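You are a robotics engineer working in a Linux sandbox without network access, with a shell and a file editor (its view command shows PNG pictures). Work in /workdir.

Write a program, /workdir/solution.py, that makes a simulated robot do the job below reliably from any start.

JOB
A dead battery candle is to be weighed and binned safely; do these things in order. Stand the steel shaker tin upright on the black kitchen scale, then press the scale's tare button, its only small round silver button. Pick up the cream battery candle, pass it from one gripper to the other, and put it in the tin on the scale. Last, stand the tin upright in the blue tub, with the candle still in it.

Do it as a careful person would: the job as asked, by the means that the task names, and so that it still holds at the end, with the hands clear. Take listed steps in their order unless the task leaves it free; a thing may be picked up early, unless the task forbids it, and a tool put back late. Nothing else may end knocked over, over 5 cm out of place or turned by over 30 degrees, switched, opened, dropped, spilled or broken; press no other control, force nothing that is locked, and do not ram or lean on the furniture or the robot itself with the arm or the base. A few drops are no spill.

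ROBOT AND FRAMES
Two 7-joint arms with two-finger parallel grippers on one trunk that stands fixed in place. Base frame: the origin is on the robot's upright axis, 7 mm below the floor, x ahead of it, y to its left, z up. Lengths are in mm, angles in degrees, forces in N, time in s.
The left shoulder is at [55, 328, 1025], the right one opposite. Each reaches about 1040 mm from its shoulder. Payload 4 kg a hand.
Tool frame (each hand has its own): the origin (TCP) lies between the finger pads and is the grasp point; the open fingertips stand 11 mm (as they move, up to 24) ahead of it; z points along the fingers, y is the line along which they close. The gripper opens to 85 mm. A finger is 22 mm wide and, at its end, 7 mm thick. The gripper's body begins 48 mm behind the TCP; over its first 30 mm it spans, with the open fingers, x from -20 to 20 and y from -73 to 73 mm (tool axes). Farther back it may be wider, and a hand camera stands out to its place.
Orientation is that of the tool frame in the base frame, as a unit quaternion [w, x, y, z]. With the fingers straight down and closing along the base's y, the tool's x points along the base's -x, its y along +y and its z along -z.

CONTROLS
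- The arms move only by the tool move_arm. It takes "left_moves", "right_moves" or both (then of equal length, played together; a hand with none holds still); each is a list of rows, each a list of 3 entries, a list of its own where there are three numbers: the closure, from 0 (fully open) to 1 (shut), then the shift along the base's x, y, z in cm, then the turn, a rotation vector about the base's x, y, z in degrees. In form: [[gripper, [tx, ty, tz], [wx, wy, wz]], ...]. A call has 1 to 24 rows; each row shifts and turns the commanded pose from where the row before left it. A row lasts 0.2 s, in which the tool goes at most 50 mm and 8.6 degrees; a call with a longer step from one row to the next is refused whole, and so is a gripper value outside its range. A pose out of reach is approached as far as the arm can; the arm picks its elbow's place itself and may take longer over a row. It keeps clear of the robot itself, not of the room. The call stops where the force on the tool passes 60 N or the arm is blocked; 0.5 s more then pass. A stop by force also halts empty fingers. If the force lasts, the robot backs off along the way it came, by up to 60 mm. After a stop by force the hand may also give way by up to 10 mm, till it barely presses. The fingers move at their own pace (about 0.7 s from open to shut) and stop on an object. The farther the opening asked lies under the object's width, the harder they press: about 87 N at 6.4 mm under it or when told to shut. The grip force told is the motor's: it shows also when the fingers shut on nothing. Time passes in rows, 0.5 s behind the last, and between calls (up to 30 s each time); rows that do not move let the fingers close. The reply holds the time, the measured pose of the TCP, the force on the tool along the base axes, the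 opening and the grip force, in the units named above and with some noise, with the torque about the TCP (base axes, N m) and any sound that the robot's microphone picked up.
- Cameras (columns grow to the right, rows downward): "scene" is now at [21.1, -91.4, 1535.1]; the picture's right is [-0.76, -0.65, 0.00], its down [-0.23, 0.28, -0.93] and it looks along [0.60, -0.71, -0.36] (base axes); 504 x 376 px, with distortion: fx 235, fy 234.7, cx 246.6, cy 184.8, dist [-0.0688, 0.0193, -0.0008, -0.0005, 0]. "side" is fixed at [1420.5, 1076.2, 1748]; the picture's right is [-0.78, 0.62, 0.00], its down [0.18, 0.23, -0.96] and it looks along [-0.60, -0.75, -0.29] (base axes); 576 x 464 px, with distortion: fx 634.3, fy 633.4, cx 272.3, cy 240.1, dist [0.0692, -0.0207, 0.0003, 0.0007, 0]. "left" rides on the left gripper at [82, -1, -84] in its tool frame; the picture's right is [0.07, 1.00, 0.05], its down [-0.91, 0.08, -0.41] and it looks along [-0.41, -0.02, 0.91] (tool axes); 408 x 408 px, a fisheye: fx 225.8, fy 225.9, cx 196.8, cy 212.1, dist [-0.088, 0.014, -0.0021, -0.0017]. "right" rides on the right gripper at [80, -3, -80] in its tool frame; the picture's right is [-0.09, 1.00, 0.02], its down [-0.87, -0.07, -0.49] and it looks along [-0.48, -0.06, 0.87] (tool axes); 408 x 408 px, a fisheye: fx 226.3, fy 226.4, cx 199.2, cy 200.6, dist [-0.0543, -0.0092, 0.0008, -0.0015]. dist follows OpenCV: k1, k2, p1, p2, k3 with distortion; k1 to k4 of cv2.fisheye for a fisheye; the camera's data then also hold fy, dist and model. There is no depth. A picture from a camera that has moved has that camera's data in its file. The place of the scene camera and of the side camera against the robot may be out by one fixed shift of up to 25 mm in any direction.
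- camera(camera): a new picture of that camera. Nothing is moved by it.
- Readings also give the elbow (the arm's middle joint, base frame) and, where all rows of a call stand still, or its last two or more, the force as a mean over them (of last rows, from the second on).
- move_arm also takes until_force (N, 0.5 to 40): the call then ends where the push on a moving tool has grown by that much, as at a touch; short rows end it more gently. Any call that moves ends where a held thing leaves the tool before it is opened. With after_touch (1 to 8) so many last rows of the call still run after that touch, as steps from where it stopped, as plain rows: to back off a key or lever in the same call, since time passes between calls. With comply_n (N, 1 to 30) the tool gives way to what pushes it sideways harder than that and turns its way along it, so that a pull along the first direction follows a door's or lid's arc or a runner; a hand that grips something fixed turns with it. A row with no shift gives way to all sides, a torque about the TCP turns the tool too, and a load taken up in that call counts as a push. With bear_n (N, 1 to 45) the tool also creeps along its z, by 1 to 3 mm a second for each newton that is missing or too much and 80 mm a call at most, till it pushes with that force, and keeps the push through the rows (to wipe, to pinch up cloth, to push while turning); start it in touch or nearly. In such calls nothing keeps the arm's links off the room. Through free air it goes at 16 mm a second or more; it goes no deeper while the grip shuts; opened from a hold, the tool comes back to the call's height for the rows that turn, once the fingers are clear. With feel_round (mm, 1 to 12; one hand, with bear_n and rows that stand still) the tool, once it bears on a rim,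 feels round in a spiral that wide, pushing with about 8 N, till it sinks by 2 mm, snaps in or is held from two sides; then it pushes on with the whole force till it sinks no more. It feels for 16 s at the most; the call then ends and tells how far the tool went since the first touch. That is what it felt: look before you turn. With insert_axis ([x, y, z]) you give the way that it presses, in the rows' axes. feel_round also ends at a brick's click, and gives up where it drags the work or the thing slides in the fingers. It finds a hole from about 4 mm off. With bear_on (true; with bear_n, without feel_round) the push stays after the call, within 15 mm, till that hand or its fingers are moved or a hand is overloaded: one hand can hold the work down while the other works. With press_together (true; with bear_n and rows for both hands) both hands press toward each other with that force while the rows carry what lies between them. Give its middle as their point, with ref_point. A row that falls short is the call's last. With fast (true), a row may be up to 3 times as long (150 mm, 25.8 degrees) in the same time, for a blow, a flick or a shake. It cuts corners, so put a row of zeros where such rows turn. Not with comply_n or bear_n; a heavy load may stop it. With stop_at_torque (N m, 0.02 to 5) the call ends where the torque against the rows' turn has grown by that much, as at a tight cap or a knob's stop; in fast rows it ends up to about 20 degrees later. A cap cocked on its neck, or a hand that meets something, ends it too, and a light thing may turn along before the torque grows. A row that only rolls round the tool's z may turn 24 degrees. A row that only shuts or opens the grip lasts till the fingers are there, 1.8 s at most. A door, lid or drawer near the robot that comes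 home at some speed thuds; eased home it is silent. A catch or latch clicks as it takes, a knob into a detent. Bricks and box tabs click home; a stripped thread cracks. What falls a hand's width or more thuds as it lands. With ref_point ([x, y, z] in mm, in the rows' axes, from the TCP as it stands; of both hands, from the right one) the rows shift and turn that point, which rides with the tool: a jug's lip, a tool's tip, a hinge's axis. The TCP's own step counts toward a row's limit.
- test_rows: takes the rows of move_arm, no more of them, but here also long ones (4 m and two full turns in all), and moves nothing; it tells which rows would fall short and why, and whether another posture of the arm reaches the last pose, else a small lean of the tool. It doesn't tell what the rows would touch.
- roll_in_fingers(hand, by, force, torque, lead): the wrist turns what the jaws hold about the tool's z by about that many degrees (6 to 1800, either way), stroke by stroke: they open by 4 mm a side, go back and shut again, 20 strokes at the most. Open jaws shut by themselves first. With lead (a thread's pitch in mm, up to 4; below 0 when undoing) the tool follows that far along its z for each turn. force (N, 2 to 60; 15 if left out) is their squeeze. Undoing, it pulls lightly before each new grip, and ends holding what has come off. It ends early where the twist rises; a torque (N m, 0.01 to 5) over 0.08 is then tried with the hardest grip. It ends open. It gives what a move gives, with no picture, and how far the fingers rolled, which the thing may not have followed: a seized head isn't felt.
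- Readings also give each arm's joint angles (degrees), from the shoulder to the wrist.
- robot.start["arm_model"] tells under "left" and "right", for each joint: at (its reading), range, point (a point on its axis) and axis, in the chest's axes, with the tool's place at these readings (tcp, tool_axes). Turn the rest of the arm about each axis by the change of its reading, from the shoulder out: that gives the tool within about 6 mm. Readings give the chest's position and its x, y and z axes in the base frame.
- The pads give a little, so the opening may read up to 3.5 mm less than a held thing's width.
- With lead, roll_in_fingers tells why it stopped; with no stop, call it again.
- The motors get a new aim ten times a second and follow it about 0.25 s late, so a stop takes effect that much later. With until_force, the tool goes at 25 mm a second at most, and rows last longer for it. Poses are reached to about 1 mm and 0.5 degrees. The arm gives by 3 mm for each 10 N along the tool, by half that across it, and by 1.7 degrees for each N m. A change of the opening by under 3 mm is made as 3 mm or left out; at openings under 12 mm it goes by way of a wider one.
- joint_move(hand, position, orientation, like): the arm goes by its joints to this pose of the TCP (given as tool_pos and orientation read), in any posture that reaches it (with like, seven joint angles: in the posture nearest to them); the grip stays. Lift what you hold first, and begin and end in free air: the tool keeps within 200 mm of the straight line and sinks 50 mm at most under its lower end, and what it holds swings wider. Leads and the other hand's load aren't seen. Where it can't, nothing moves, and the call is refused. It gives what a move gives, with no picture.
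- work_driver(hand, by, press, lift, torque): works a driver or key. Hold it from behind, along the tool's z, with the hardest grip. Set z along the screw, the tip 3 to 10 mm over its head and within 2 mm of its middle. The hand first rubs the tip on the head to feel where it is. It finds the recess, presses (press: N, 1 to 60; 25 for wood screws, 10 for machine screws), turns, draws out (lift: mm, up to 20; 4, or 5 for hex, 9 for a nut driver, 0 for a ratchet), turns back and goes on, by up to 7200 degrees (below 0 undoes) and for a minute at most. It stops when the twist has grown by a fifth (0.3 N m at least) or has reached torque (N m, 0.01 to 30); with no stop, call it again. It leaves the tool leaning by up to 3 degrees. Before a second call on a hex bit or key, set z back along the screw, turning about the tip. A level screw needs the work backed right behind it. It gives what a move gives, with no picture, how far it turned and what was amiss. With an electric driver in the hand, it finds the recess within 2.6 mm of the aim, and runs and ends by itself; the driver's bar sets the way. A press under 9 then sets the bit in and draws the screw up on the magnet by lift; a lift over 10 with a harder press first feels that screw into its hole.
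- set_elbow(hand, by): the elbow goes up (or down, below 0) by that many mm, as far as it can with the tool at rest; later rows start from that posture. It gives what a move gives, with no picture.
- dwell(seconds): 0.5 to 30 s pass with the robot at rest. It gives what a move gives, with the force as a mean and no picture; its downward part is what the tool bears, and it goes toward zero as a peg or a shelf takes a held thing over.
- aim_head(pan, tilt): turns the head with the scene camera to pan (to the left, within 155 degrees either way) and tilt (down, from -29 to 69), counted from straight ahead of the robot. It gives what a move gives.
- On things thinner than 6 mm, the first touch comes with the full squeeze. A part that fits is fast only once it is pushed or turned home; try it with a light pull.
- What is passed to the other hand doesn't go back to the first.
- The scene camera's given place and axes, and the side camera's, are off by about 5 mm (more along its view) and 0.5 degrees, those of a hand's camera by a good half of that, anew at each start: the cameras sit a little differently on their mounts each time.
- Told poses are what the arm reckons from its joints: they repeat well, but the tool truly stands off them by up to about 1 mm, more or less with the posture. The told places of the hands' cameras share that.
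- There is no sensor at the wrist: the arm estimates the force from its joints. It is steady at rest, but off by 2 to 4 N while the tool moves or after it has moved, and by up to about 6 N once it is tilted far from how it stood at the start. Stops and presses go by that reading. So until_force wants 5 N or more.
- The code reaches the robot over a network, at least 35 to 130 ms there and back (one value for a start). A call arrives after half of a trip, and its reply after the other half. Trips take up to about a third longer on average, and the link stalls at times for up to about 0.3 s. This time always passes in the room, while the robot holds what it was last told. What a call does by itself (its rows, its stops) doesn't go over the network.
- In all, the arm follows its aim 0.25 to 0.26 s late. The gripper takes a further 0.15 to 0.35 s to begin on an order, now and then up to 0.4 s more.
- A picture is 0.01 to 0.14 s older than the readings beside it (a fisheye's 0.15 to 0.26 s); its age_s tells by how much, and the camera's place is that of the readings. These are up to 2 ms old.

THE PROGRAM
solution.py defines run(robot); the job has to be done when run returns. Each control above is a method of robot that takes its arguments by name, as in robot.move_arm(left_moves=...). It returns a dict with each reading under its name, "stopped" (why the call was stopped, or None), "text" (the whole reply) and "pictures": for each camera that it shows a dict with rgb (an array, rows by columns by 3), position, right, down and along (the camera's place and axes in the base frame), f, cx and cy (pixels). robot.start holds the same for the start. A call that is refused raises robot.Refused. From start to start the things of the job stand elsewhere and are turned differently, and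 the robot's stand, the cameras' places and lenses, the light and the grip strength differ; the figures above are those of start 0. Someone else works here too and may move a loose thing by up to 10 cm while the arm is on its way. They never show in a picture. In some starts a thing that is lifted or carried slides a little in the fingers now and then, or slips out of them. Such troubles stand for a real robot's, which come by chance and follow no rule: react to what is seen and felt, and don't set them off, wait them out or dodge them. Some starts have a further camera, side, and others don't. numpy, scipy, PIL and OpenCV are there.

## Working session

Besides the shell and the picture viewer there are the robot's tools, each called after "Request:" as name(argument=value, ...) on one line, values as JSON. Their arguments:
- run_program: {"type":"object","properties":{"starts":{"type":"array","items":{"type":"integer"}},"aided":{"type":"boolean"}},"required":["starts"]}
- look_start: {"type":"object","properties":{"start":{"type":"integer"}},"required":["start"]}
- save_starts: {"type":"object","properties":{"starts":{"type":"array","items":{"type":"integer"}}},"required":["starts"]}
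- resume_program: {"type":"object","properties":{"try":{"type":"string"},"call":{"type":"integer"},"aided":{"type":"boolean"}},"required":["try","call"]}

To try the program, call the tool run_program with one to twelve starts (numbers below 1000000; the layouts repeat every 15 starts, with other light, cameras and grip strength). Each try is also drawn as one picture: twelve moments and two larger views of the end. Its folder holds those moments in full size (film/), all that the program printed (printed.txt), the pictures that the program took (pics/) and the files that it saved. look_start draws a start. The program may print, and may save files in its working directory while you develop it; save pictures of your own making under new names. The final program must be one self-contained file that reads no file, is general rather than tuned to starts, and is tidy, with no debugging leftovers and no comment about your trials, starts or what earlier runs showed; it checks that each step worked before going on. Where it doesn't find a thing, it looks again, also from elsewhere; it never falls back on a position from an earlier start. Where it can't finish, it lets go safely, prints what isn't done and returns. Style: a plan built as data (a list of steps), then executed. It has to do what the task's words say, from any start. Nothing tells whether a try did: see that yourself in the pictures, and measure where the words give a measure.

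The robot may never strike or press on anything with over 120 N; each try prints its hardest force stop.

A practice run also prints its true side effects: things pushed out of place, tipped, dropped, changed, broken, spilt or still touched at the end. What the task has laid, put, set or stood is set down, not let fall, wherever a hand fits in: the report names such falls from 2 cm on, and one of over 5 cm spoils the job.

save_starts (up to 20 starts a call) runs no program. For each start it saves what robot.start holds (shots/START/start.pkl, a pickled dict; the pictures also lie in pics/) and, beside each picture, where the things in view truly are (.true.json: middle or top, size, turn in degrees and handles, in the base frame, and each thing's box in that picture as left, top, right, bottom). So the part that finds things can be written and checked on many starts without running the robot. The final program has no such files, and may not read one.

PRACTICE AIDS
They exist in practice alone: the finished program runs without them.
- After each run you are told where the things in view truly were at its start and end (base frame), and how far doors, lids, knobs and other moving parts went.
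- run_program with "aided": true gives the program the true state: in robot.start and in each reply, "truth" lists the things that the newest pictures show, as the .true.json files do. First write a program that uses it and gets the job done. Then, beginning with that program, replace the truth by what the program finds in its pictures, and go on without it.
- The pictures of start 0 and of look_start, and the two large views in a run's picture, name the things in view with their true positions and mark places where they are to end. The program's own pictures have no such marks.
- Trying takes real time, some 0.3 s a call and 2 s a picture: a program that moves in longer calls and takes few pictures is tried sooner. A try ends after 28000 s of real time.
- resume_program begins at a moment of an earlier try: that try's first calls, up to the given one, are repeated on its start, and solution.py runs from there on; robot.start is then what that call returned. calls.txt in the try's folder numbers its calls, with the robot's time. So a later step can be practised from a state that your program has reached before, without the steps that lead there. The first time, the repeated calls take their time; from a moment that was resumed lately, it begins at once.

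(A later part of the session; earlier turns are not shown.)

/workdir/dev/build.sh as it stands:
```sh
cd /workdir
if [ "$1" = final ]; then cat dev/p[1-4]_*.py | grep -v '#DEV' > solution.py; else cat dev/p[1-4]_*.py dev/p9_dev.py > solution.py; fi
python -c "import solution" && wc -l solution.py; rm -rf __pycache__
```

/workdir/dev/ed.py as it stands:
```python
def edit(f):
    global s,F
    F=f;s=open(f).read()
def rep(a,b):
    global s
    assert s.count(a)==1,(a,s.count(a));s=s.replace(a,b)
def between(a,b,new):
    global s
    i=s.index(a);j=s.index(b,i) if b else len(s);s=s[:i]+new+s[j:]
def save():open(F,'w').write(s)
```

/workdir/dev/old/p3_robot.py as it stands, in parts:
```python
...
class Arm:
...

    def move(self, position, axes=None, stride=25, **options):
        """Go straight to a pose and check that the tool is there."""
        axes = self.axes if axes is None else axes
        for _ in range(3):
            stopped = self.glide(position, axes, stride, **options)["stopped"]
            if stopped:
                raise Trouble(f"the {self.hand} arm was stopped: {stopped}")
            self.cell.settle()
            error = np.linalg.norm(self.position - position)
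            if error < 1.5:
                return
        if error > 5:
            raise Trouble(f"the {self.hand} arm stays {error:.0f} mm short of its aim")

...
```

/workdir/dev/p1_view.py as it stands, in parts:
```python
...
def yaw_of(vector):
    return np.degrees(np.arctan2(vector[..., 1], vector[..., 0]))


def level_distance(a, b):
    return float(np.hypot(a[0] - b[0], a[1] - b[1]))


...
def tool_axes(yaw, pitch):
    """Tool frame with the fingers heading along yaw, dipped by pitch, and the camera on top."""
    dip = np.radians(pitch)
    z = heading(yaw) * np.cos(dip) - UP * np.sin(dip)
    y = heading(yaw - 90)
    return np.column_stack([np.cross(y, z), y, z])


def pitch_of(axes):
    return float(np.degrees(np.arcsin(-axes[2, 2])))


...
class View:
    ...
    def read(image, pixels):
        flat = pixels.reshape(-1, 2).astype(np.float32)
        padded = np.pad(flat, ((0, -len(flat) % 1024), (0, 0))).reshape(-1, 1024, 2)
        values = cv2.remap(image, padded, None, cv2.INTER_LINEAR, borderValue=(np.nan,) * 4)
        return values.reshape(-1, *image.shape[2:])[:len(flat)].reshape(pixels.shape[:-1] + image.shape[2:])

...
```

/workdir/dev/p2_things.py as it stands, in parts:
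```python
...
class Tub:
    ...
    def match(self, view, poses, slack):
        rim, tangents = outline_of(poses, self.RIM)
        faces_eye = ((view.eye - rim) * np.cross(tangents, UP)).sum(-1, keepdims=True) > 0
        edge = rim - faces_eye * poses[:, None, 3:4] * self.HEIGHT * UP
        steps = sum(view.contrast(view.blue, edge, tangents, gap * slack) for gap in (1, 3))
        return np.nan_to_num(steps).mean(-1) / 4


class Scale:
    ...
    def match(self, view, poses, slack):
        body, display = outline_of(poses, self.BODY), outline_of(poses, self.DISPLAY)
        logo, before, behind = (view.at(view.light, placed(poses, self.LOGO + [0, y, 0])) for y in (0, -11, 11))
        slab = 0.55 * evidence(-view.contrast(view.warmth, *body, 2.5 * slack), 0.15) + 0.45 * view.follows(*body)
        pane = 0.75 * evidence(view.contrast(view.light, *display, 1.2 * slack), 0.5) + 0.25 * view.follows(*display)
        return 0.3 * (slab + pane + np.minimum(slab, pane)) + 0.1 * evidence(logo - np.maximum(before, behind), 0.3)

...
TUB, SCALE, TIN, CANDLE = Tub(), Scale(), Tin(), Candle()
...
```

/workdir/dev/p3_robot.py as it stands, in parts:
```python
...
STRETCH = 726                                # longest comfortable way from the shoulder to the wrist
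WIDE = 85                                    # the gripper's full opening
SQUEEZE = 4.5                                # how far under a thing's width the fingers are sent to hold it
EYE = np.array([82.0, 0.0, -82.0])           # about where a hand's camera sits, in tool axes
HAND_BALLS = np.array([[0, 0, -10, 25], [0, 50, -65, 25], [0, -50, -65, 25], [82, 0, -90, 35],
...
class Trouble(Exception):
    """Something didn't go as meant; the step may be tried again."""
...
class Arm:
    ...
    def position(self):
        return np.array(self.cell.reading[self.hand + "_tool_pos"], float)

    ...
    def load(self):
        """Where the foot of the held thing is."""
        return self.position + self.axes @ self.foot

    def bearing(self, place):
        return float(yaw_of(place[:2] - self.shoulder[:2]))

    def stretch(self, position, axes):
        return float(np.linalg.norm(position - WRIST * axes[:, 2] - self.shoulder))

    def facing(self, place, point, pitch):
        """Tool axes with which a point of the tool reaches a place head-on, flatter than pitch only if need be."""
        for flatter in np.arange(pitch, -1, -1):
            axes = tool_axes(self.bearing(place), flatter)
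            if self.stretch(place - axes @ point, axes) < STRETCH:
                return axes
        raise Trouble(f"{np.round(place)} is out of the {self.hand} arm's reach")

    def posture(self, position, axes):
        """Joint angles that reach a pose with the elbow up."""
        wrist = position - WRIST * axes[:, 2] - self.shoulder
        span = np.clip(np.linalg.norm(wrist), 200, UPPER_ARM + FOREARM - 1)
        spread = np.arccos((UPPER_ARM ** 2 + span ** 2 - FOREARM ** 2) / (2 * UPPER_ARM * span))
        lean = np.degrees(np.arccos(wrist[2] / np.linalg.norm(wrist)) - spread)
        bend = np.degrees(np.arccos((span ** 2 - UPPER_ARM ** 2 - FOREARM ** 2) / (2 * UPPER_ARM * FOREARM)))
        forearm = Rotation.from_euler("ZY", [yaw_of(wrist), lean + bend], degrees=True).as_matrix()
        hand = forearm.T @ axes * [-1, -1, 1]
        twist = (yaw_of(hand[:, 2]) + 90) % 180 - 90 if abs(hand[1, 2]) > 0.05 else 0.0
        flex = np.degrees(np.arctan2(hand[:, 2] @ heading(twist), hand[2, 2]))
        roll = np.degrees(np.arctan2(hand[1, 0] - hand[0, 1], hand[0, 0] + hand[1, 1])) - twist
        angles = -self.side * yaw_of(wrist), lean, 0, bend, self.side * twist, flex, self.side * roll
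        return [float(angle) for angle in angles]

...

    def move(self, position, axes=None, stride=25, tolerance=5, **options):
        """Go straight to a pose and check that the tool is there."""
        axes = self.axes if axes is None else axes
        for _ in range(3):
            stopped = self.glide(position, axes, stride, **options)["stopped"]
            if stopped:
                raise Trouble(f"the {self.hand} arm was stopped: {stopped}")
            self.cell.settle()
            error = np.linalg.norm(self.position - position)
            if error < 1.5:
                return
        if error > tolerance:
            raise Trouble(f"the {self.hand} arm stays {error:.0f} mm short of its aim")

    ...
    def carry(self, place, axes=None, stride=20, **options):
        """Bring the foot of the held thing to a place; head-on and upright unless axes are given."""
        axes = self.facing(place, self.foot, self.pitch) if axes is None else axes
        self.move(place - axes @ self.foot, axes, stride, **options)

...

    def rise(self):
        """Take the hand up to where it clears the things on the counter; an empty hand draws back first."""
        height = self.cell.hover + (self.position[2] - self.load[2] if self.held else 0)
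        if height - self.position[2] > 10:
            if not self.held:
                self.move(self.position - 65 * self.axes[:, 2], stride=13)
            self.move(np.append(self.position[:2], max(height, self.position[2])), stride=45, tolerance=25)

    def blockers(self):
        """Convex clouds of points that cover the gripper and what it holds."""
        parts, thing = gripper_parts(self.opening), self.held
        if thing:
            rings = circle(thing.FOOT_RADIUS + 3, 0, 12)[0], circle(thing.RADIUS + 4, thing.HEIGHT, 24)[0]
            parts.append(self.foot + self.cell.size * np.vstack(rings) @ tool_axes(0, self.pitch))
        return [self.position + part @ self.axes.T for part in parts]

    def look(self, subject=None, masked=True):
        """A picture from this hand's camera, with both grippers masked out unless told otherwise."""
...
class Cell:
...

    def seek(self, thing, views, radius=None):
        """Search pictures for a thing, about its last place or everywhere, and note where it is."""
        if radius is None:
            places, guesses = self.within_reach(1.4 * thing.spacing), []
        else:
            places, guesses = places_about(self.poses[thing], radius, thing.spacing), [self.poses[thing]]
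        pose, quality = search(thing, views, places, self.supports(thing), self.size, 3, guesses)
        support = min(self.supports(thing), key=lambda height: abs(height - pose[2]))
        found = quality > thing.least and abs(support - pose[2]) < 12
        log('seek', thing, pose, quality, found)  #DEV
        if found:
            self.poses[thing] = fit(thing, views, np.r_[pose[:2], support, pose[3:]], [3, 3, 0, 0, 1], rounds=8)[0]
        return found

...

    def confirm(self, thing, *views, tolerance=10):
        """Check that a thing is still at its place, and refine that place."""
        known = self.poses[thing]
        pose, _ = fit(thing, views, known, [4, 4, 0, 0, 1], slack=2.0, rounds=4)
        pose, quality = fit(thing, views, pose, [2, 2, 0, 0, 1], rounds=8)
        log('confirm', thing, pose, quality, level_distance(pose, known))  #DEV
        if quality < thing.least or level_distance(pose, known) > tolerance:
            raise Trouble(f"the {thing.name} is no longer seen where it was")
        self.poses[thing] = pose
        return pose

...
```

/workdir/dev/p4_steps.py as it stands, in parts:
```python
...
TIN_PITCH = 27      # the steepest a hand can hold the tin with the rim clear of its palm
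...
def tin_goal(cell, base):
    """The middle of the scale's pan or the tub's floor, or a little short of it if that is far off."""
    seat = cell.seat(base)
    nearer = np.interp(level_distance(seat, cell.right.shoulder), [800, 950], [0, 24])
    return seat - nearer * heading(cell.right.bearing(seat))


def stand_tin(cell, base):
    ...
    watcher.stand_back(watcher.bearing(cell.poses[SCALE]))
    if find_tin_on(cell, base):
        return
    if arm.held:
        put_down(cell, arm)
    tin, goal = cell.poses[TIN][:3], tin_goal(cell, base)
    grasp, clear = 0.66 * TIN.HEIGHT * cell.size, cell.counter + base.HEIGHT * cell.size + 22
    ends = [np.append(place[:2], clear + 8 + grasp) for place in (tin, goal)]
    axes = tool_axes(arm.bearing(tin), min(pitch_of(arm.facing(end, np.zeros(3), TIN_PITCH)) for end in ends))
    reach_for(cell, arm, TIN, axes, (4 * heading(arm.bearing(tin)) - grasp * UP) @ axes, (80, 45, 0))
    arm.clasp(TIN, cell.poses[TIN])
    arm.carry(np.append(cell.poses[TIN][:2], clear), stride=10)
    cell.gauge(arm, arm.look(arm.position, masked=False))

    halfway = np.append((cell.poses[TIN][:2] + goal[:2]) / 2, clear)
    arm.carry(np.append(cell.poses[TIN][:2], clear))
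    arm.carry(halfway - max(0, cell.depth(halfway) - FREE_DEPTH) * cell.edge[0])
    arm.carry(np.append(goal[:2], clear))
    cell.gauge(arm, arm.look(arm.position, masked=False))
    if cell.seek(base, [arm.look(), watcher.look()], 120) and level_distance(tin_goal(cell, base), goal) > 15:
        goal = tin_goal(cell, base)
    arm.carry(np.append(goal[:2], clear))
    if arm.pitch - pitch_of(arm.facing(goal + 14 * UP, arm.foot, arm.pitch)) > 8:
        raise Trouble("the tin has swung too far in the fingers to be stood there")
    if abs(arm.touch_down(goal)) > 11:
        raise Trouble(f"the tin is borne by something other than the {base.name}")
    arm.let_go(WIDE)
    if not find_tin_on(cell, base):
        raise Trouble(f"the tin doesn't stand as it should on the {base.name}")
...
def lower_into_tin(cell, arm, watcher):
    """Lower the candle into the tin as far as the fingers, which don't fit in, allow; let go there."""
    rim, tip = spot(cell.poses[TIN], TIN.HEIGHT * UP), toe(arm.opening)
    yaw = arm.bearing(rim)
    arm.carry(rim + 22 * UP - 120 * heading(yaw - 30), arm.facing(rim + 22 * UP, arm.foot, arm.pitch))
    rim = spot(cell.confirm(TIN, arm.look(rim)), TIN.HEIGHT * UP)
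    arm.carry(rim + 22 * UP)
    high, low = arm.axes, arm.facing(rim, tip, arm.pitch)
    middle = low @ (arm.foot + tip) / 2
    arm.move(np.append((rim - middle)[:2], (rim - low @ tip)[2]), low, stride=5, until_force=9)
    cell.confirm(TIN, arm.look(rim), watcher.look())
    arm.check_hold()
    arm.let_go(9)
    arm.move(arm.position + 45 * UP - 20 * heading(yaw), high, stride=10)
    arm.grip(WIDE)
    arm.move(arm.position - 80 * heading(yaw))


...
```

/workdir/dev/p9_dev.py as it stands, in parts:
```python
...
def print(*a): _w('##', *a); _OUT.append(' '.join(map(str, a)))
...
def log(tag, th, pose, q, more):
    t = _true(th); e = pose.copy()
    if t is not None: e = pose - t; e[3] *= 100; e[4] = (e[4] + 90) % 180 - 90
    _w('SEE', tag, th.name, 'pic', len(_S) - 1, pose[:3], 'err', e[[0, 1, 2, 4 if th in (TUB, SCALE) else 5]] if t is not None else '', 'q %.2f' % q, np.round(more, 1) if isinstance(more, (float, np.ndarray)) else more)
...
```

```bash
cd /workdir; grep -E 'SEE|##' runs/014_start36/log.txt | cut -c1-150 | sed -n 7,44p; for s in 30 32 41; do echo == $s; grep -E 'SEE|##' runs/014_start$s/log.txt | grep -A17 'Done: pass' | cut -c1-150; done
```

```text
## Done: find the things
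SEE seek tin pic 10 [ 911.6 -362.3 1082.9] err [ 0.6 -0.3 -0.1  0. ] q 0.61 True
SEE seek scale pic 12 [ 883.   -80.3 1082.5] err [-0.8 -0.3 -0.5  0. ] q 0.60 True
SEE confirm tin pic 13 [ 914.3 -362.6 1081.9] err [ 3.3 -0.6 -1.1  0. ] q 0.68 2.1
SEE confirm tin pic 14 [ 913.4 -362.9 1081.9] err [ 2.4 -0.9 -1.1  0. ] q 0.66 0.9
SEE confirm tin pic 15 [ 913.  -362.9 1081.9] err [ 2.  -0.9 -1.1  0. ] q 0.65 0.5
SEE clasp tin pic 15 [ 913.  -362.9 1081.9] err [ 1.  -0.9 -1.1  0. ] q 22.90 0.4
SEE gauge tin pic 16 [ 911.5 -363.7 1123.1] err [-0.5 -0.7  0.1  0.7] q 0.65 [-2.2 -0.7  0.8  0.9]
SEE gauge tin pic 17 [ 969.6 -106.6 1123.3] err [ 0.6 -0.6  1.3  0.6] q 0.58 [ 0.1  0.3  0.6 -0.1]
SEE seek scale pic 19 [ 887.4  -78.8 1082.1] err [ 3.6  1.2 -0.9  3.1] q 0.45 True
SEE seek tin pic 21 [ 969.  -104.9 1102.2] err [-0.   0.1 -0.8  0. ] q 0.54 True
SEE seek scale pic 21 [ 883.2  -80.1 1082.6] err [-0.5 -0.1 -0.4  0.8] q 0.45 True
## Done: stand the tin on the scale
SEE seek scale pic 23 [ 882.7  -79.7 1081.5] err [-1.   0.3 -1.5 -0.5] q 0.48 True
SEE seek tin pic 23 [ 968.  -104.9 1102.3] err [-1.   0.1 -0.7  0. ] q 0.53 True
SEE confirm scale pic 24 [ 883.4  -80.1 1081.9] err [-0.3 -0.1 -1.1 -0.2] q 0.48 0.8
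SEE digits scale pic 25 [ 883.3  -80.2 1081.9] err [-0.4 -0.2 -1.1  0.3] q 0.48 1
## Done: press the tare button
SEE seek candle pic 27 [ 950.1  387.3 1085.1] err [0.1 1.3 2.1 0. ] q 0.71 True
SEE confirm candle pic 28 [ 917.2  351.1 1081.9] err [-89.8 -14.9  -1.1   0. ] q 0.04 50.3
## Trying to pick up the candle: the candle is no longer seen where it was
SEE seek candle pic 30 [1007.2  368.1 1084.1] err [0.2 2.1 1.1 0. ] q 0.68 True
SEE confirm candle pic 31 [1008.8  367.9 1081.9] err [ 1.8  1.9 -1.1  0. ] q 0.64 0.5
SEE confirm candle pic 32 [1009.5  367.4 1081.9] err [ 2.5  1.4 -1.1  0. ] q 0.57 0.9
SEE confirm candle pic 33 [1008.2  367.2 1081.9] err [ 1.2  1.2 -1.1  0. ] q 0.63 1.3
SEE clasp candle pic 33 [1008.2  367.2 1081.9] err [ 2.2  1.2 -1.1  0. ] q 19.00 -0.5
## Done: pick up the candle
SEE gauge candle pic 35 [ 866.    -8.7 1115.5] err [-0.  -0.7  1.5  0. ] q 0.55 [-2.   0.7  3.7  0. ]
SEE clasp candle pic 35 [ 866.    -8.7 1115.5] err [-1.  -0.7  1.5  0. ] q 18.90 -0.5
## Done: pass the candle to the other hand
SEE confirm tin pic 36 [ 970.9 -105.6 1101.2] err [ 1.9 -0.6 -1.8  0. ] q 0.54 1.9
SEE confirm tin pic 38 [ 970.3 -105.5 1101.2] err [ 1.3 -0.5 -1.8  0. ] q 0.28 0.6
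## Trying to put the candle in the tin: the tin is no longer seen where it was
## While setting down: the right arm stays 47 mm short of its aim
## Trying to stand the tin on the scale: the right arm stays 37 mm short of its aim
## While setting down: the right arm stays 27 mm short of its aim
SEE seek tin pic 40 [ 968.6 -105.  1102.3] err [-0.4  0.  -0.7  0. ] q 0.58 True
SEE seek scale pic 40 [ 883.8  -78.5 1079.1] err [ 0.1  1.5 -3.9 -0.6] q 0.49 True
== 30
## Done: pass the candle to the other hand
SEE confirm tin pic 33 [ 505.8 -759.8 1094.5] err [-0.2 -2.8 -3.5  0. ] q 0.57 2.2
SEE confirm tin pic 35 [ 507.  -756.6 1094.5] err [ 1.   0.4 -3.5  0. ] q 0.47 3.4
SEE digits scale pic 36 [ 449.3 -663.1 1075.3] err [ 0.9 -1.1 -3.7  0.7] q 0.45 2
SEE seek tin pic 38 [ 506.5 -757.6 1096.6] err [ 0.5 -1.6 -1.4  0. ] q 0.57 True
SEE seek scale pic 38 [ 448.9 -663.1 1076.6] err [ 0.5 -1.1 -2.4 -0.7] q 0.41 True
## Done: put the candle in the tin
SEE seek tin pic 40 [ 506.4 -757.3 1096.8] err [ 0.4 -1.3 -1.2  0. ] q 0.57 True
SEE seek blue tub pic 42 [  113.4 -1038.3  1074.8] err [-1.6 -5.3 -4.2  0.8] q 0.73 True
SEE confirm tin pic 43 [ 508.2 -758.8 1094.5] err [ 2.2 -2.8 -3.5  0. ] q 0.60 0.8
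SEE confirm tin pic 44 [ 507.6 -758.2 1094.5] err [ 1.6 -2.2 -3.5  0. ] q 0.61 0.9
SEE confirm tin pic 45 [ 506.6 -757.8 1094.5] err [ 0.6 -1.8 -3.5  0. ] q 0.56 1.0
SEE clasp tin pic 45 [ 506.6 -757.8 1094.5] err [ 0.6 -0.8 -3.5  0. ] q 20.50 -1.8
SEE gauge tin pic 46 [ 504.8 -757.7 1172.6] err [-0.2  0.3 -1.4  2.1] q 0.57 [-1.   1.   0.7  0.9]
SEE gauge tin pic 47 [  114.3 -1036.3  1172.8] err [ 0.3 -0.3 -1.2  3.6] q 0.61 [-0.3  1.6  0.   1.8]
SEE seek blue tub pic 49 [  113.2 -1093.4  1052.5] err [ -1.8 -60.4 -26.5   0.6] q 0.95 False
SEE seek tin pic 51 [  113.2 -1036.2  1081.9] err [-0.8 -2.2 -1.1  0. ] q 0.61 True
SEE seek blue tub pic 51 [  115.4 -1037.   1077.2] err [ 0.4 -4.  -1.8  0.5] q 0.58 True
== 32
## Done: pass the candle to the other hand
SEE confirm tin pic 38 [ 852.9 -191.8 1058.5] err [-1.1  1.2  2.5  0. ] q 0.58 0.3
SEE confirm tin pic 40 [ 853.6 -191.4 1058.5] err [-0.4  1.6  2.5  0. ] q 0.40 0.8
SEE digits scale pic 41 [ 754.4 -227.9 1040. ] err [-0.3  2.3  2.   0.3] q 0.49 2
SEE seek tin pic 43 [ 855.  -195.5 1057.3] err [-0.   0.5  1.3  0. ] q 0.58 True
SEE seek scale pic 43 [ 754.2 -228.7 1036.7] err [-0.5  1.5 -1.3  1.1] q 0.49 True
## Done: put the candle in the tin
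SEE seek tin pic 45 [ 855.  -195.2 1057.2] err [-0.   0.8  1.2  0. ] q 0.58 True
SEE seek blue tub pic 47 [ 803.9 -628.3 1044.7] err [-3.1  0.7  6.7  0.4] q 0.68 True
SEE confirm tin pic 48 [ 854.5 -195.7 1058.5] err [-0.5  0.3  2.5  0. ] q 0.58 0.6
SEE confirm tin pic 49 [ 854.6 -195.7 1058.5] err [-0.4  0.3  2.5  0. ] q 0.59 0.1
SEE confirm tin pic 50 [ 854.9 -196.4 1058.5] err [-0.1 -0.4  2.5  0. ] q 0.49 0.8
SEE clasp tin pic 50 [ 854.9 -196.4 1058.5] err [-0.1  0.6  2.5  0. ] q 37.70 1.9
SEE gauge tin pic 51 [ 853.1 -197.1 1131.9] err [-2.9 -0.1  0.9  3. ] q 0.58 [-2.1 -0.4 -1.1  1.6]
SEE gauge tin pic 52 [ 806.2 -626.6 1133.9] err [0.2 0.4 1.9 1.8] q 0.67 [ 0.4 -0.4 -0.4 -0.4]
SEE seek blue tub pic 54 [ 839.5 -676.5 1012.3] err [ 32.5 -47.5 -25.7   2.7] q 0.73 False
SEE seek tin pic 56 [ 808.5 -629.1 1042.5] err [0.5 0.9 0.5 0. ] q 0.65 True
SEE seek blue tub pic 56 [ 804.5 -627.6 1044.4] err [-2.5  1.4  6.4 -0.6] q 0.68 True
== 41
## Done: pass the candle to the other hand
SEE confirm tin pic 33 [ 857.2 -218.7  971.5] err [ 0.2 -0.7  1.5  0. ] q 0.59 0.6
SEE confirm tin pic 35 [ 857.7 -218.7  971.5] err [ 0.7 -0.7  1.5  0. ] q 0.46 0.5
SEE digits scale pic 36 [ 763.5 -231.   954.5] err [ 0.6 -1.1  0.5  0.7] q 0.46 2
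SEE seek tin pic 38 [ 859.2 -218.4  971.2] err [ 0.2 -0.4  1.2  0. ] q 0.57 True
SEE seek scale pic 38 [ 763.9 -230.9  952.1] err [ 1.  -1.  -1.9 -0.8] q 0.39 True
## Done: put the candle in the tin
SEE seek tin pic 40 [ 859.2 -218.6  971.3] err [ 0.2 -0.6  1.3  0. ] q 0.57 True
SEE seek blue tub pic 42 [ 862.9 -601.4  956.9] err [-1.1 -0.4  2.9  0.2] q 0.84 True
SEE confirm tin pic 43 [ 858.7 -218.6  971.5] err [-0.3 -0.6  1.5  0. ] q 0.61 0.4
SEE confirm tin pic 44 [ 858.6 -218.6  971.5] err [-0.4 -0.6  1.5  0. ] q 0.60 0.1
SEE confirm tin pic 45 [ 859.  -219.6  971.5] err [ 0.  -1.6  1.5  0. ] q 0.51 1.1
SEE clasp tin pic 45 [ 859.  -219.6  971.5] err [ 0.  -0.6  1.5  0. ] q 25.30 -0.6
SEE gauge tin pic 46 [ 856.4 -220.7 1041.1] err [-2.6 -1.7 -0.9  1.8] q 0.58 [-2.2 -0.9 -1.8  1.9]
SEE gauge tin pic 47 [ 858.  -599.8 1042. ] err [ 1.  -1.8  1.   0.9] q 0.65 [ 1.2 -0.4 -0.5 -0.8]
SEE seek blue tub pic 49 [ 865.7 -603.7  957.9] err [ 1.7 -2.7  3.9  0.9] q 0.89 True
SEE seek tin pic 51 [ 857.8 -598.3  957.3] err [ 0.8 -0.3  0.3  0. ] q 0.67 True
SEE seek blue tub pic 51 [ 863.4 -601.9  955.1] err [-0.6 -0.9  1.1  0.7] q 0.68 True
```

```bash
cd /workdir; python - <<'E'
exec(open('dev/ed.py').read())
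edit('dev/p3_robot.py')
between('    def facing(','    def posture(','''    def facing(self, place, point, pitch, yaw=None):
        """Tool axes with which a point of the tool reaches a place, flatter than pitch only if need be."""
        for flatter in np.arange(pitch, -10, -1):
            axes = tool_axes(self.bearing(place) if yaw is None else yaw, flatter)
            if self.stretch(place - axes @ point, axes) < STRETCH:
                return axes
        raise Trouble(f"{np.round(place)} is out of the {self.hand} arm's reach")

''')
between('    def rise(','    def blockers(','''    def rise(self):
        """Take the hand and what it holds up clear of the things on the counter; an empty hand draws back first."""
        if self.held:
            height = self.cell.hover - 28
            if self.load[2] < height - 10:
                self.carry(np.append(self.load[:2], height), stride=10)
        elif self.position[2] < self.cell.hover - 10:
            self.move(self.position - 65 * self.axes[:, 2], stride=13)
            above = np.append(self.position[:2], max(self.cell.hover, self.position[2]))
            self.move(above, self.facing(above, TCP, pitch_of(self.axes), yaw_of(self.axes[:, 2])), stride=45)

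''')
rep('stride=25, tolerance=5, **options','stride=25, **options');rep('error > tolerance','error > 5')
rep('SQUEEZE = 4.5  ','SQUEEZE = 5    ')
rep('EYE = np.array','TCP = np.zeros(3)\nEYE = np.array')
rep('def seek(self, thing, views, radius=None):','def seek(self, thing, views, radius=None, doubt=3):')
rep('self.size, 3, guesses)','self.size, doubt, guesses)')
rep('''    def confirm(self, thing, *views, tolerance=10):
        """Check that a thing is still at its place, and refine that place."""''','''    def confirm(self, thing, *views, unhidden=0.85):
        """Check that a thing, of which the hand may hide a part, is still at its place, and refine that place."""''')
rep('if quality < thing.least or level_distance(pose, known) > tolerance:','if quality < unhidden * thing.least or level_distance(pose, known) > 10:')
save()
edit('dev/p4_steps.py')
rep('arm.facing(end, np.zeros(3), TIN_PITCH)','arm.facing(end, TCP, TIN_PITCH)')
rep('''    if cell.seek(base, [arm.look(), watcher.look()], 120) and level_distance(tin_goal(cell, base), goal) > 15:
''','''    cell.seek(base, [arm.look(), watcher.look()], 120, doubt=0)
    if level_distance(tin_goal(cell, base), goal) > 20:
''')
rep('cell.confirm(TIN, arm.look(rim), watcher.look())','cell.confirm(TIN, arm.look(rim), watcher.look(), unhidden=0.45)')
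save()
E
sh dev/build.sh
cat > dev/stat.py <<'E'
import sys,glob,re,collections,numpy as np
D=collections.defaultdict(list)
for f in sorted(sum((glob.glob(f'runs/{p}*/log.txt') for p in sys.argv[1:]),[])):
    n=f.split('/')[1];tag='';k=0
    for l in open(f):
        if ' PIC ' in l:tag=l.split()[4]
        if l.startswith('## Done'):k+=1
        m=re.match(r'SEE (\S+) (.+?) pic (\d+) \[.*?\] err (\[.*?\])? q (\S+) (.*)',l)
        if m:
            e=np.array(m[4][1:-1].split(),float) if m[4] else np.zeros(4)
            D[k,m[1],m[2],tag.split('/')[0]+'/'+tag.split('/')[-2]].append((float(m[5]),np.hypot(*e[:2]),abs(e[2]),abs(e[3]),n[9:]+':'+m[3]))
            if m[1]=='gauge':
                d=np.array(m[6].strip()[1:-1].split(),float)
                if np.abs(d).max()>4.5:print('slide?',n,m[2],m[3],d,'err',e)
for k,v in sorted(D.items()):
    a=np.array([x[:4] for x in v]);o=np.argsort(a[:,0]);p=np.argsort(-a[:,1])
    print(*k,len(v),'q',*['%.2f(%s)'%(a[i,0],v[i][4]) for i in o[:2]],'med %.2f'%np.median(a[:,0]),'| xy',*['%.1f(%s)'%(a[i,1],v[i][4]) for i in p[:2]],'z %.1f a %.1f'%tuple(a[:,2:].max(0)))
E
```

```text
1259 solution.py
```

Request:
run_program(starts=[36,39,42,44,45,46,47,48,49,50,51,52], aided=true)

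```text
start 36: the program ran to its end; ended at 470 s after 350 calls; force stops 0; side effects: none; picture: runs/015_start36/film.png
truly, at the start (base frame, mm): small shaker tin middle [911.0, -362.0, 1153.0], turned -53.0 degrees; kitchen scale pan top [993.0, -100.0, 1103.0], turned -100.0 degrees; kitchen scale tare button middle [873.0, -138.0, 1104.0], slid to -0.0 (shut 0.0, open 2.0); battery candle middle [950.0, 386.0, 1126.0], turned -92.0 degrees
truly, at the end (base frame, mm): small shaker tin middle [912.0, -600.0, 1157.0], turned -53.0 degrees; kitchen scale pan top [1001.0, -115.0, 1103.0], turned -90.0 degrees; kitchen scale tare button middle [890.0, -173.0, 1104.0], slid to -0.0 (shut 0.0, open 2.0); battery candle middle [912.0, -600.0, 1134.0], turned 130.0 degrees; first candle button middle [920.0, -593.0, 1154.0], slid to -0.0 (shut 0.0, open 3.0)
truly, parts that move: kitchen scale tare button slides from 0 (shut) to 2 (open) mm: -0 at the start, -0 to 0.4 on the way, -0 at the end; first candle button slides from 0 (shut) to 3 (open) mm: -0 at the start, -0 to -0 on the way, -0 at the end
Trying to pass the candle to the other hand: too little of the candle stands out of the left hand
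Trying to pick up the candle: the candle is no longer seen where it was
Trying to put the candle in the tin: the tin is no longer seen where it was 8 steps 350 calls 65 pics 469.6 s

start 39: the program ran to its end; ended at 366 s after 276 calls; force stops 0; side effects: none; picture: runs/015_start39/film.png
truly, at the start (base frame, mm): small shaker tin middle [303.0, -799.0, 1169.0], turned -148.0 degrees; kitchen scale pan top [530.0, -754.0, 1118.0], turned -150.0 degrees; battery candle middle [750.0, -468.0, 1142.0], turned 0.0 degrees; kitchen scale middle [520.0, -737.0, 1108.0], turned -150.0 degrees; blue tub middle [181.0, -1039.0, 1136.0], turned -158.0 degrees
truly, at the end (base frame, mm): small shaker tin middle [180.0, -1042.0, 1173.0], turned -167.0 degrees; kitchen scale pan top [530.0, -754.0, 1118.0], turned -150.0 degrees; kitchen scale tare button middle [423.0, -687.0, 1119.0], slid to -0.0 (shut 0.0, open 2.0); battery candle middle [184.0, -1044.0, 1150.0], turned -146.0 degrees; first candle button middle [178.0, -1035.0, 1170.0], slid to -0.0 (shut 0.0, open 3.0); kitchen scale middle [520.0, -737.0, 1108.0], turned -150.0 degrees; blue tub middle [181.0, -1039.0, 1136.0], turned -158.0 degrees; bitters bottle middle [635.0, -951.0, 1179.0], turned -119.0 degrees
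truly, parts that move: first candle button slides from 0 (shut) to 3 (open) mm: -0 at the start, -0 to -0 on the way, -0 at the end; kitchen scale tare button slides from 0 (shut) to 2 (open) mm: -0 at the start, -0 to 0.4 on the way, -0 at the end
 8 steps 276 calls 59 pics 366.0 s

start 42: the program ran to its end; ended at 320 s after 240 calls; force stops 0; side effects: none; picture: runs/015_start42/film.png
truly, at the start (base frame, mm): small shaker tin middle [901.0, -417.0, 1141.0], turned 164.0 degrees; kitchen scale pan top [890.0, -248.0, 1092.0], turned -76.0 degrees; kitchen scale tare button middle [799.0, -331.0, 1093.0], slid to -0.0 (shut 0.0, open 2.0); battery candle middle [878.0, 96.0, 1115.0], turned 86.0 degrees; blue tub top [870.0, -768.0, 1077.0], turned 157.0 degrees
truly, at the end (base frame, mm): small shaker tin middle [855.0, -759.0, 1145.0], turned 137.0 degrees; kitchen scale pan top [890.0, -248.0, 1092.0], turned -76.0 degrees; kitchen scale tare button middle [799.0, -331.0, 1093.0], slid to -0.0 (shut 0.0, open 2.0); battery candle middle [856.0, -763.0, 1123.0], turned -37.0 degrees; blue tub top [870.0, -768.0, 1077.0], turned 157.0 degrees; first candle button middle [849.0, -772.0, 1142.0], slid to -0.0 (shut 0.0, open 3.0)
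truly, parts that move: kitchen scale tare button slides from 0 (shut) to 2 (open) mm: -0 at the start, -0 to 0.4 on the way, -0 at the end; first candle button slides from 0 (shut) to 3 (open) mm: -0 at the start, -0 to -0 on the way, -0 at the end
 8 steps 240 calls 52 pics 320.4 s

start 44: the program ran to its end; ended at 357 s after 252 calls; force stops 0; side effects: none; picture: runs/015_start44/film.png
truly, at the start (base frame, mm): small shaker tin middle [877.0, -240.0, 1154.0], turned 152.0 degrees; kitchen scale pan top [928.0, -63.0, 1104.0], turned -102.0 degrees; kitchen scale tare button middle [807.0, -97.0, 1105.0], slid to -0.0 (shut 0.0, open 2.0); battery candle middle [885.0, 132.0, 1128.0], turned 124.0 degrees; blue tub top [929.0, -588.0, 1089.0], turned 7.0 degrees
truly, at the end (base frame, mm): small shaker tin middle [912.0, -582.0, 1159.0], turned 129.0 degrees; kitchen scale pan top [928.0, -63.0, 1104.0], turned -102.0 degrees; kitchen scale tare button middle [807.0, -97.0, 1105.0], slid to -0.0 (shut 0.0, open 2.0); battery candle middle [915.0, -582.0, 1136.0], turned 22.0 degrees; blue tub top [931.0, -589.0, 1089.0], turned 7.0 degrees; first candle button middle [919.0, -592.0, 1156.0], slid to -0.0 (shut 0.0, open 3.0)
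truly, parts that move: kitchen scale tare button slides from 0 (shut) to 2 (open) mm: -0 at the start, -0 to 1.9 on the way, -0 at the end; first candle button slides from 0 (shut) to 3 (open) mm: -0 at the start, -0 to -0 on the way, -0 at the end
 8 steps 252 calls 53 pics 357.2 s

start 45: the program ran to its end; ended at 355 s after 263 calls; force stops 0; side effects: none; picture: runs/015_start45/film.png
truly, at the start (base frame, mm): small shaker tin middle [428.0, -933.0, 1147.0], turned 160.0 degrees; kitchen scale pan top [504.0, -756.0, 1098.0], turned -149.0 degrees; battery candle middle [684.0, -413.0, 1121.0], turned 61.0 degrees; first candle button middle [693.0, -418.0, 1140.0], slid to -0.0 (shut 0.0, open 3.0); kitchen scale middle [494.0, -740.0, 1088.0], turned -149.0 degrees
truly, at the end (base frame, mm): small shaker tin middle [115.0, -1034.0, 1151.0], turned 138.0 degrees; kitchen scale pan top [504.0, -756.0, 1098.0], turned -149.0 degrees; kitchen scale tare button middle [398.0, -692.0, 1099.0], slid to -0.0 (shut 0.0, open 2.0); battery candle middle [118.0, -1034.0, 1129.0], turned -74.0 degrees; blue tub top [115.0, -1033.0, 1083.0], turned 91.0 degrees; kitchen scale middle [494.0, -740.0, 1088.0], turned -149.0 degrees; syrup bottle middle [416.0, -1048.0, 1210.0], turned -156.0 degrees; bitters bottle middle [577.0, -941.0, 1158.0], turned -100.0 degrees; first candle button middle [107.0, -1037.0, 1149.0], slid to -0.0 (shut 0.0, open 3.0); bitters bottle middle [639.0, -883.0, 1158.0], turned -138.0 degrees; syrup bottle middle [509.0, -1097.0, 1210.0], turned -69.0 degrees; blue tub middle [115.0, -1033.0, 1115.0], turned 91.0 degrees
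truly, parts that move: first candle button slides from 0 (shut) to 3 (open) mm: -0 at the start, -0 to -0 on the way, -0 at the end; kitchen scale tare button slides from 0 (shut) to 2 (open) mm: -0 at the start, -0 to -0 on the way, -0 at the end
Trying to pick up the candle: the candle is no longer seen where it was 8 steps 263 calls 55 pics 354.8 s

start 46: the program ran to its end; ended at 374 s after 265 calls; force stops 0; side effects: none; picture: runs/015_start46/film.png
truly, at the start (base frame, mm): small shaker tin middle [877.0, -306.0, 1030.0], turned 170.0 degrees; kitchen scale pan top [988.0, -86.0, 985.0], turned -95.0 degrees; battery candle middle [919.0, 327.0, 1006.0], turned 43.0 degrees; blue tub top [950.0, -588.0, 972.0], turned 117.0 degrees
truly, at the end (base frame, mm): small shaker tin middle [931.0, -586.0, 1034.0], turned 152.0 degrees; kitchen scale pan top [988.0, -86.0, 985.0], turned -95.0 degrees; kitchen scale tare button middle [885.0, -129.0, 986.0], slid to -0.0 (shut 0.0, open 2.0); battery candle middle [934.0, -587.0, 1014.0], turned -62.0 degrees
truly, parts that move: kitchen scale tare button slides from 0 (shut) to 2 (open) mm: -0 at the start, -0 to 1.4 on the way, -0 at the end; first candle button slides from 0 (shut) to 3 (open) mm: -0 at the start, -0 to -0 on the way, -0 at the end
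Trying to pick up the candle: the candle is no longer seen where it was 8 steps 265 calls 55 pics 374.4 s

start 47: the program ran to its end; ended at 324 s after 238 calls; force stops 0; side effects: none; picture: runs/015_start47/film.png
truly, at the start (base frame, mm): small shaker tin middle [781.0, -393.0, 1105.0], turned 142.0 degrees; kitchen scale pan top [855.0, -195.0, 1056.0], turned -70.0 degrees; kitchen scale tare button middle [774.0, -284.0, 1057.0], slid to -0.0 (shut 0.0, open 2.0); battery candle middle [773.0, -2.0, 1079.0], turned -61.0 degrees
truly, at the end (base frame, mm): small shaker tin middle [809.0, -626.0, 1109.0], turned 124.0 degrees; kitchen scale pan top [855.0, -195.0, 1056.0], turned -70.0 degrees; kitchen scale tare button middle [774.0, -284.0, 1057.0], slid to -0.0 (shut 0.0, open 2.0); battery candle middle [812.0, -623.0, 1087.0], turned -164.0 degrees; blue tub top [807.0, -629.0, 1042.0], turned 120.0 degrees; first candle button middle [809.0, -613.0, 1106.0], slid to -0.0 (shut 0.0, open 3.0); blue tub middle [807.0, -629.0, 1074.0], turned 120.0 degrees
truly, parts that move: kitchen scale tare button slides from 0 (shut) to 2 (open) mm: -0 at the start, -0 to 2.1 on the way, -0 at the end; first candle button slides from 0 (shut) to 3 (open) mm: -0 at the start, -0 to -0 on the way, -0 at the end
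 8 steps 238 calls 52 pics 324.4 s

start 48: the program ran to its end; ended at 323 s after 242 calls; force stops 0; side effects: none; picture: runs/015_start48/film.png
truly, at the start (base frame, mm): small shaker tin middle [795.0, -448.0, 1165.0], turned 165.0 degrees; kitchen scale pan top [872.0, -248.0, 1115.0], turned -107.0 degrees; kitchen scale tare button middle [749.0, -273.0, 1116.0], slid to -0.0 (shut 0.0, open 2.0); battery candle middle [880.0, 174.0, 1138.0], turned 93.0 degrees
truly, at the end (base frame, mm): small shaker tin middle [824.0, -657.0, 1169.0], turned 140.0 degrees; kitchen scale pan top [872.0, -248.0, 1115.0], turned -107.0 degrees; kitchen scale tare button middle [749.0, -273.0, 1116.0], slid to -0.0 (shut 0.0, open 2.0); battery candle middle [825.0, -658.0, 1147.0], turned -34.0 degrees; first candle button middle [819.0, -667.0, 1167.0], slid to -0.0 (shut 0.0, open 3.0); blue tub middle [823.0, -659.0, 1133.0], turned 104.0 degrees
truly, parts that move: kitchen scale tare button slides from 0 (shut) to 2 (open) mm: -0 at the start, -0 to 2.1 on the way, -0 at the end; first candle button slides from 0 (shut) to 3 (open) mm: -0 at the start, -0 to -0 on the way, -0 at the end
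 8 steps 242 calls 52 pics 322.5 s

start 49: the program ran to its end; ended at 326 s after 242 calls; force stops 0; side effects: none; picture: runs/015_start49/film.png
truly, at the start (base frame, mm): small shaker tin middle [929.0, -260.0, 998.0], turned 36.0 degrees; kitchen scale pan top [898.0, -67.0, 954.0], turned -83.0 degrees; kitchen scale tare button middle [809.0, -129.0, 955.0], slid to -0.0 (shut 0.0, open 2.0); battery candle middle [929.0, 107.0, 975.0], turned 104.0 degrees; blue tub top [894.0, -395.0, 941.0], turned -92.0 degrees
truly, at the end (base frame, mm): small shaker tin middle [888.0, -395.0, 1002.0], turned 27.0 degrees; kitchen scale pan top [898.0, -67.0, 954.0], turned -83.0 degrees; kitchen scale tare button middle [809.0, -129.0, 955.0], slid to -0.0 (shut 0.0, open 2.0); battery candle middle [886.0, -392.0, 982.0], turned 25.0 degrees; blue tub top [894.0, -395.0, 941.0], turned -92.0 degrees; first candle button middle [890.0, -400.0, 999.0], slid to -0.0 (shut 0.0, open 3.0); blue tub middle [894.0, -395.0, 970.0], turned -92.0 degrees
truly, parts that move: kitchen scale tare button slides from 0 (shut) to 2 (open) mm: -0 at the start, -0 to 0.3 on the way, -0 at the end; first candle button slides from 0 (shut) to 3 (open) mm: -0 at the start, -0 to -0 on the way, -0 at the end
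 8 steps 242 calls 52 pics 326.1 s

start 50: the program ran to its end; ended at 333 s after 240 calls; force stops 0; side effects: none; picture: runs/015_start50/film.png
truly, at the start (base frame, mm): small shaker tin middle [808.0, -386.0, 1002.0], turned -29.0 degrees; kitchen scale pan top [848.0, -182.0, 959.0], turned -96.0 degrees; kitchen scale tare button middle [747.0, -222.0, 960.0], slid to -0.0 (shut 0.0, open 2.0); battery candle middle [941.0, 63.0, 979.0], turned -87.0 degrees
truly, at the end (base frame, mm): small shaker tin middle [812.0, -588.0, 1006.0], turned -39.0 degrees; kitchen scale pan top [848.0, -182.0, 959.0], turned -96.0 degrees; kitchen scale tare button middle [747.0, -222.0, 960.0], slid to -0.0 (shut 0.0, open 2.0); battery candle middle [812.0, -590.0, 987.0], turned -178.0 degrees; first candle button middle [812.0, -581.0, 1004.0], slid to -0.0 (shut 0.0, open 3.0); blue tub middle [816.0, -590.0, 975.0], turned 151.0 degrees
truly, parts that move: kitchen scale tare button slides from 0 (shut) to 2 (open) mm: -0 at the start, -0 to 1.7 on the way, -0 at the end; first candle button slides from 0 (shut) to 3 (open) mm: -0 at the start, -0 to -0 on the way, -0 at the end
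 8 steps 240 calls 52 pics 333.3 s

start 51: the program ran to its end; ended at 386 s after 273 calls; force stops 0; side effects: none; picture: runs/015_start51/film.png
truly, at the start (base frame, mm): small shaker tin middle [911.0, -362.0, 1153.0], turned -53.0 degrees; kitchen scale pan top [993.0, -100.0, 1103.0], turned -100.0 degrees; kitchen scale tare button middle [873.0, -138.0, 1104.0], slid to -0.0 (shut 0.0, open 2.0); battery candle middle [950.0, 386.0, 1126.0], turned -92.0 degrees
truly, at the end (base frame, mm): small shaker tin middle [911.0, -596.0, 1157.0], turned -67.0 degrees; kitchen scale pan top [993.0, -100.0, 1103.0], turned -100.0 degrees; kitchen scale tare button middle [873.0, -138.0, 1104.0], slid to -0.0 (shut 0.0, open 2.0); battery candle middle [910.0, -595.0, 1134.0], turned 176.0 degrees; first candle button middle [911.0, -585.0, 1154.0], slid to -0.0 (shut 0.0, open 3.0)
truly, parts that move: kitchen scale tare button slides from 0 (shut) to 2 (open) mm: -0 at the start, -0 to 0.2 on the way, -0 at the end; first candle button slides from 0 (shut) to 3 (open) mm: -0 at the start, -0 to -0 on the way, -0 at the end
Trying to stand the tin on the scale: the tin is no longer seen where it was 8 steps 273 calls 57 pics 385.8 s

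start 52: the program ran to its end; ended at 371 s after 283 calls; force stops 0; side effects: none; picture: runs/015_start52/film.png
truly, at the start (base frame, mm): small shaker tin middle [837.0, -399.0, 1007.0], turned 99.0 degrees; kitchen scale pan top [812.0, -231.0, 964.0], turned -97.0 degrees; kitchen scale tare button middle [710.0, -269.0, 965.0], slid to -0.0 (shut 0.0, open 2.0); battery candle middle [790.0, 140.0, 984.0], turned -130.0 degrees; blue tub top [803.0, -646.0, 951.0], turned -23.0 degrees
truly, at the end (base frame, mm): small shaker tin middle [802.0, -646.0, 1011.0], turned 83.0 degrees; kitchen scale pan top [812.0, -231.0, 964.0], turned -97.0 degrees; kitchen scale tare button middle [710.0, -269.0, 965.0], slid to -0.0 (shut 0.0, open 2.0); battery candle middle [803.0, -648.0, 991.0], turned 130.0 degrees; blue tub top [803.0, -646.0, 951.0], turned -23.0 degrees; blue tub middle [803.0, -646.0, 979.0], turned -23.0 degrees; syrup bottle middle [942.0, -517.0, 1062.0], turned -61.0 degrees; three sided menu stand middle [938.0, 519.0, 1042.0], turned -20.0 degrees
truly, parts that move: kitchen scale tare button slides from 0 (shut) to 2 (open) mm: -0 at the start, -0 to 1.6 on the way, -0 at the end; first candle button slides from 0 (shut) to 3 (open) mm: -0 at the start, -0 to -0 on the way, -0 at the end
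Trying to stand the tin on the scale: the tin is no longer seen where it was 8 steps 283 calls 57 pics 371.2 s
```

```bash
cd /workdir; mv dev/stat.py dev/seestat.py; python dev/seestat.py 015; cat > dev/moves.py <<'E'
import sys,glob,re,numpy as np
for f in sorted(sum((glob.glob(f'runs/{p}*/log.txt') for p in sys.argv[1:]),[])):
    last={};lt=''
    for l in open(f):
        if ' PIC ' in l:
            w=l.split()
            for k,c,t in re.findall(r'(\w{3})\[(.*?)\]/(\d+)',l):
                c=np.array(eval(c))
                if k in last and (k=='ale' and np.abs(c-last[k]).max()>2 or int(t)>6 and k=='tin'):print(f.split('/')[1],w[0],w[2],lt,'->',w[4],k,c-last[k],t)
                last[k]=c
            lt=w[4]
E
python dev/moves.py 015
```

```text
slide? 015_start36 candle 32 [  0.5  -0.6 -25.4   0. ] err [ 0.8 -0.5  0.8  2.7]
slide? 015_start48 tin 47 [-11.5   4.6   5.2   8.8] err [-11.8   3.8   6.3  15.8]
slide? 015_start50 tin 16 [ 1.  -0.5 -6.9  0.1] err [ 0.7 -0.6 -1.7  1.3]
slide? 015_start50 tin 46 [ 6.3  1.1 -3.2 -2.6] err [ 6.8  2.2 -2.9 -2.4]
0 counter blue tub find_things/find_things 12 q 0.55(39:3) 0.55(52:3) med 0.68 | xy 6.1(48:3) 2.3(39:3) z 8.5 a 0.7
0 scale0 scale find_things/survey 12 q 0.36(52:6) 0.52(36:6) med 0.56 | xy 4.6(52:6) 3.6(48:6) z 15.5 a 1.1
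0 scale1 scale find_things/inspect 12 q 0.56(36:8) 0.56(52:8) med 0.59 | xy 3.6(46:8) 3.1(52:8) z 2.0 a 0.7
0 seek blue tub find_things/inspect 12 q 0.67(39:8) 0.68(49:8) med 0.74 | xy 7.6(46:8) 6.5(45:8) z 5.6 a 0.9
0 seek candle find_things/inspect 12 q 0.53(50:8) 0.57(36:8) med 0.65 | xy 6.8(46:8) 4.3(52:8) z 4.0 a 0.0
0 seek tin find_things/inspect 12 q 0.47(39:8) 0.49(46:8) med 0.54 | xy 5.1(46:8) 3.4(52:8) z 2.6 a 0.0
1 clasp tin stand_tin/reach_for 12 q 17.30(42:15) 18.40(44:15) med 31.25 | xy 2.2(52:20) 1.7(42:15) z 2.0 a 0.0
1 confirm tin stand_tin/reach_for 38 q 0.13(52:13) 0.15(51:13) med 0.66 | xy 78.0(51:13) 66.1(52:13) z 2.0 a 0.0
1 gauge tin stand_tin/stand_tin 24 q 0.58(44:17) 0.59(36:17) med 0.63 | xy 2.8(50:17) 2.5(52:21) z 3.1 a 1.8
1 seek scale stand_tin/inspect 26 q 0.39(52:26) 0.39(49:21) med 0.58 | xy 3.3(46:21) 3.2(39:21) z 4.3 a 1.3
1 seek scale stand_tin/stand_tin 12 q 0.45(36:19) 0.46(52:24) med 0.49 | xy 6.9(39:19) 5.2(52:24) z 2.0 a 3.4
1 seek tin stand_tin/inspect 26 q 0.54(36:21) 0.54(51:26) med 0.61 | xy 3.1(52:10) 2.9(52:26) z 1.6 a 0.0
2 confirm scale press_tare/press_tare 13 q 0.47(36:24) 0.48(39:24) med 0.50 | xy 3.2(42:24) 2.4(39:24) z 2.0 a 1.2
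2 digits scale press_tare/read_digits 12 q 0.47(36:25) 0.47(39:25) med 0.49 | xy 3.0(42:25) 2.5(39:25) z 2.0 a 1.3
2 seek scale press_tare/inspect 12 q 0.46(45:23) 0.47(52:28) med 0.51 | xy 3.3(46:23) 3.0(52:28) z 4.0 a 0.6
2 seek tin press_tare/inspect 12 q 0.53(36:23) 0.53(44:23) med 0.57 | xy 3.0(52:28) 2.4(47:23) z 1.2 a 0.0
3 clasp candle pick_up_candle/reach_for 12 q 17.40(44:31) 17.70(42:30) med 25.80 | xy 2.3(45:33) 1.8(46:33) z 2.0 a 0.0
3 confirm candle pick_up_candle/reach_for 41 q 0.08(45:28) 0.20(46:28) med 0.65 | xy 88.6(46:28) 44.0(45:28) z 2.0 a 0.0
3 seek candle pick_up_candle/inspect 16 q 0.63(39:29) 0.64(39:34) med 0.69 | xy 2.9(46:30) 2.7(48:27) z 4.1 a 0.0
4 clasp candle <genexpr>/reach_for 1 q 20.20(36:40) med 20.20 | xy 1.0(36:40) z 0.6 a 0.0
4 clasp candle pass_candle/pass_candle 12 q 17.40(44:33) 17.90(42:32) med 25.75 | xy 2.0(39:39) 1.6(42:32) z 3.1 a 1.0
4 confirm candle <genexpr>/reach_for 4 q 0.02(36:35) 0.66(36:38) med 0.66 | xy 66.1(36:35) 1.7(36:38) z 0.6 a 0.0
4 gauge candle pass_candle/pass_candle 13 q 0.51(46:35) 0.51(50:32) med 0.57 | xy 2.2(52:37) 2.0(39:39) z 3.1 a 2.7
4 seek candle <genexpr>/inspect 2 q 0.64(36:34) 0.67(36:37) med 0.66 | xy 1.8(36:37) 1.0(36:34) z 3.4 a 0.0
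5 confirm tin put_candle_in_tin/lower_into_tin 25 q 0.24(36:48) 0.30(52:40) med 0.54 | xy 3.4(46:36) 2.9(44:34) z 2.3 a 0.0
5 digits scale put_candle_in_tin/read_digits 12 q 0.41(44:37) 0.41(47:36) med 0.46 | xy 3.5(39:43) 2.5(52:41) z 2.0 a 2.0
5 seek scale <genexpr>/inspect 1 q 0.41(36:45) med 0.41 | xy 1.0(36:45) z 3.5 a 0.3
5 seek scale put_candle_in_tin/inspect 12 q 0.37(52:43) 0.37(50:38) med 0.46 | xy 4.3(46:41) 3.8(39:45) z 3.6 a 1.6
5 seek tin <genexpr>/inspect 1 q 0.57(36:45) med 0.57 | xy 0.8(36:45) z 1.3 a 0.0
5 seek tin put_candle_in_tin/inspect 12 q 0.51(51:43) 0.53(36:51) med 0.56 | xy 2.9(52:43) 2.4(51:43) z 1.2 a 0.0
6 clasp tin stand_tin/reach_for 12 q 17.30(42:45) 18.20(44:46) med 33.05 | xy 2.6(52:50) 1.5(51:50) z 2.3 a 0.0
6 confirm tin stand_tin/reach_for 36 q 0.40(39:52) 0.51(44:46) med 0.57 | xy 3.3(52:48) 3.2(52:49) z 2.3 a 0.0
6 gauge tin stand_tin/stand_tin 24 q 0.51(42:46) 0.51(47:46) med 0.58 | xy 12.4(48:47) 7.1(50:46) z 6.3 a 15.8
6 seek blue tub stand_tin/inspect 24 q 0.58(45:54) 0.60(47:51) med 0.70 | xy 3.5(52:56) 3.3(36:55) z 4.7 a 0.9
6 seek blue tub stand_tin/stand_tin 12 q 0.67(48:49) 0.72(39:56) med 0.81 | xy 18.6(39:56) 17.3(48:49) z 2.0 a 2.5
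6 seek tin stand_tin/inspect 24 q 0.51(51:45) 0.54(36:53) med 0.61 | xy 3.2(52:56) 2.9(52:45) z 1.5 a 0.0
015_start36 148 31 pick_up_candle/reach_for/look -> pass_candle/look ale [  7 -17   0] 0
015_start48 220 47 stand_tin/look -> stand_tin/look tin [ -46 -414    5] 7
015_start48 221 48 stand_tin/look -> stand_tin/look tin [0 0 0] 7
015_start48 222 49 stand_tin/look -> stand_tin/look tin [0 0 0] 7
```

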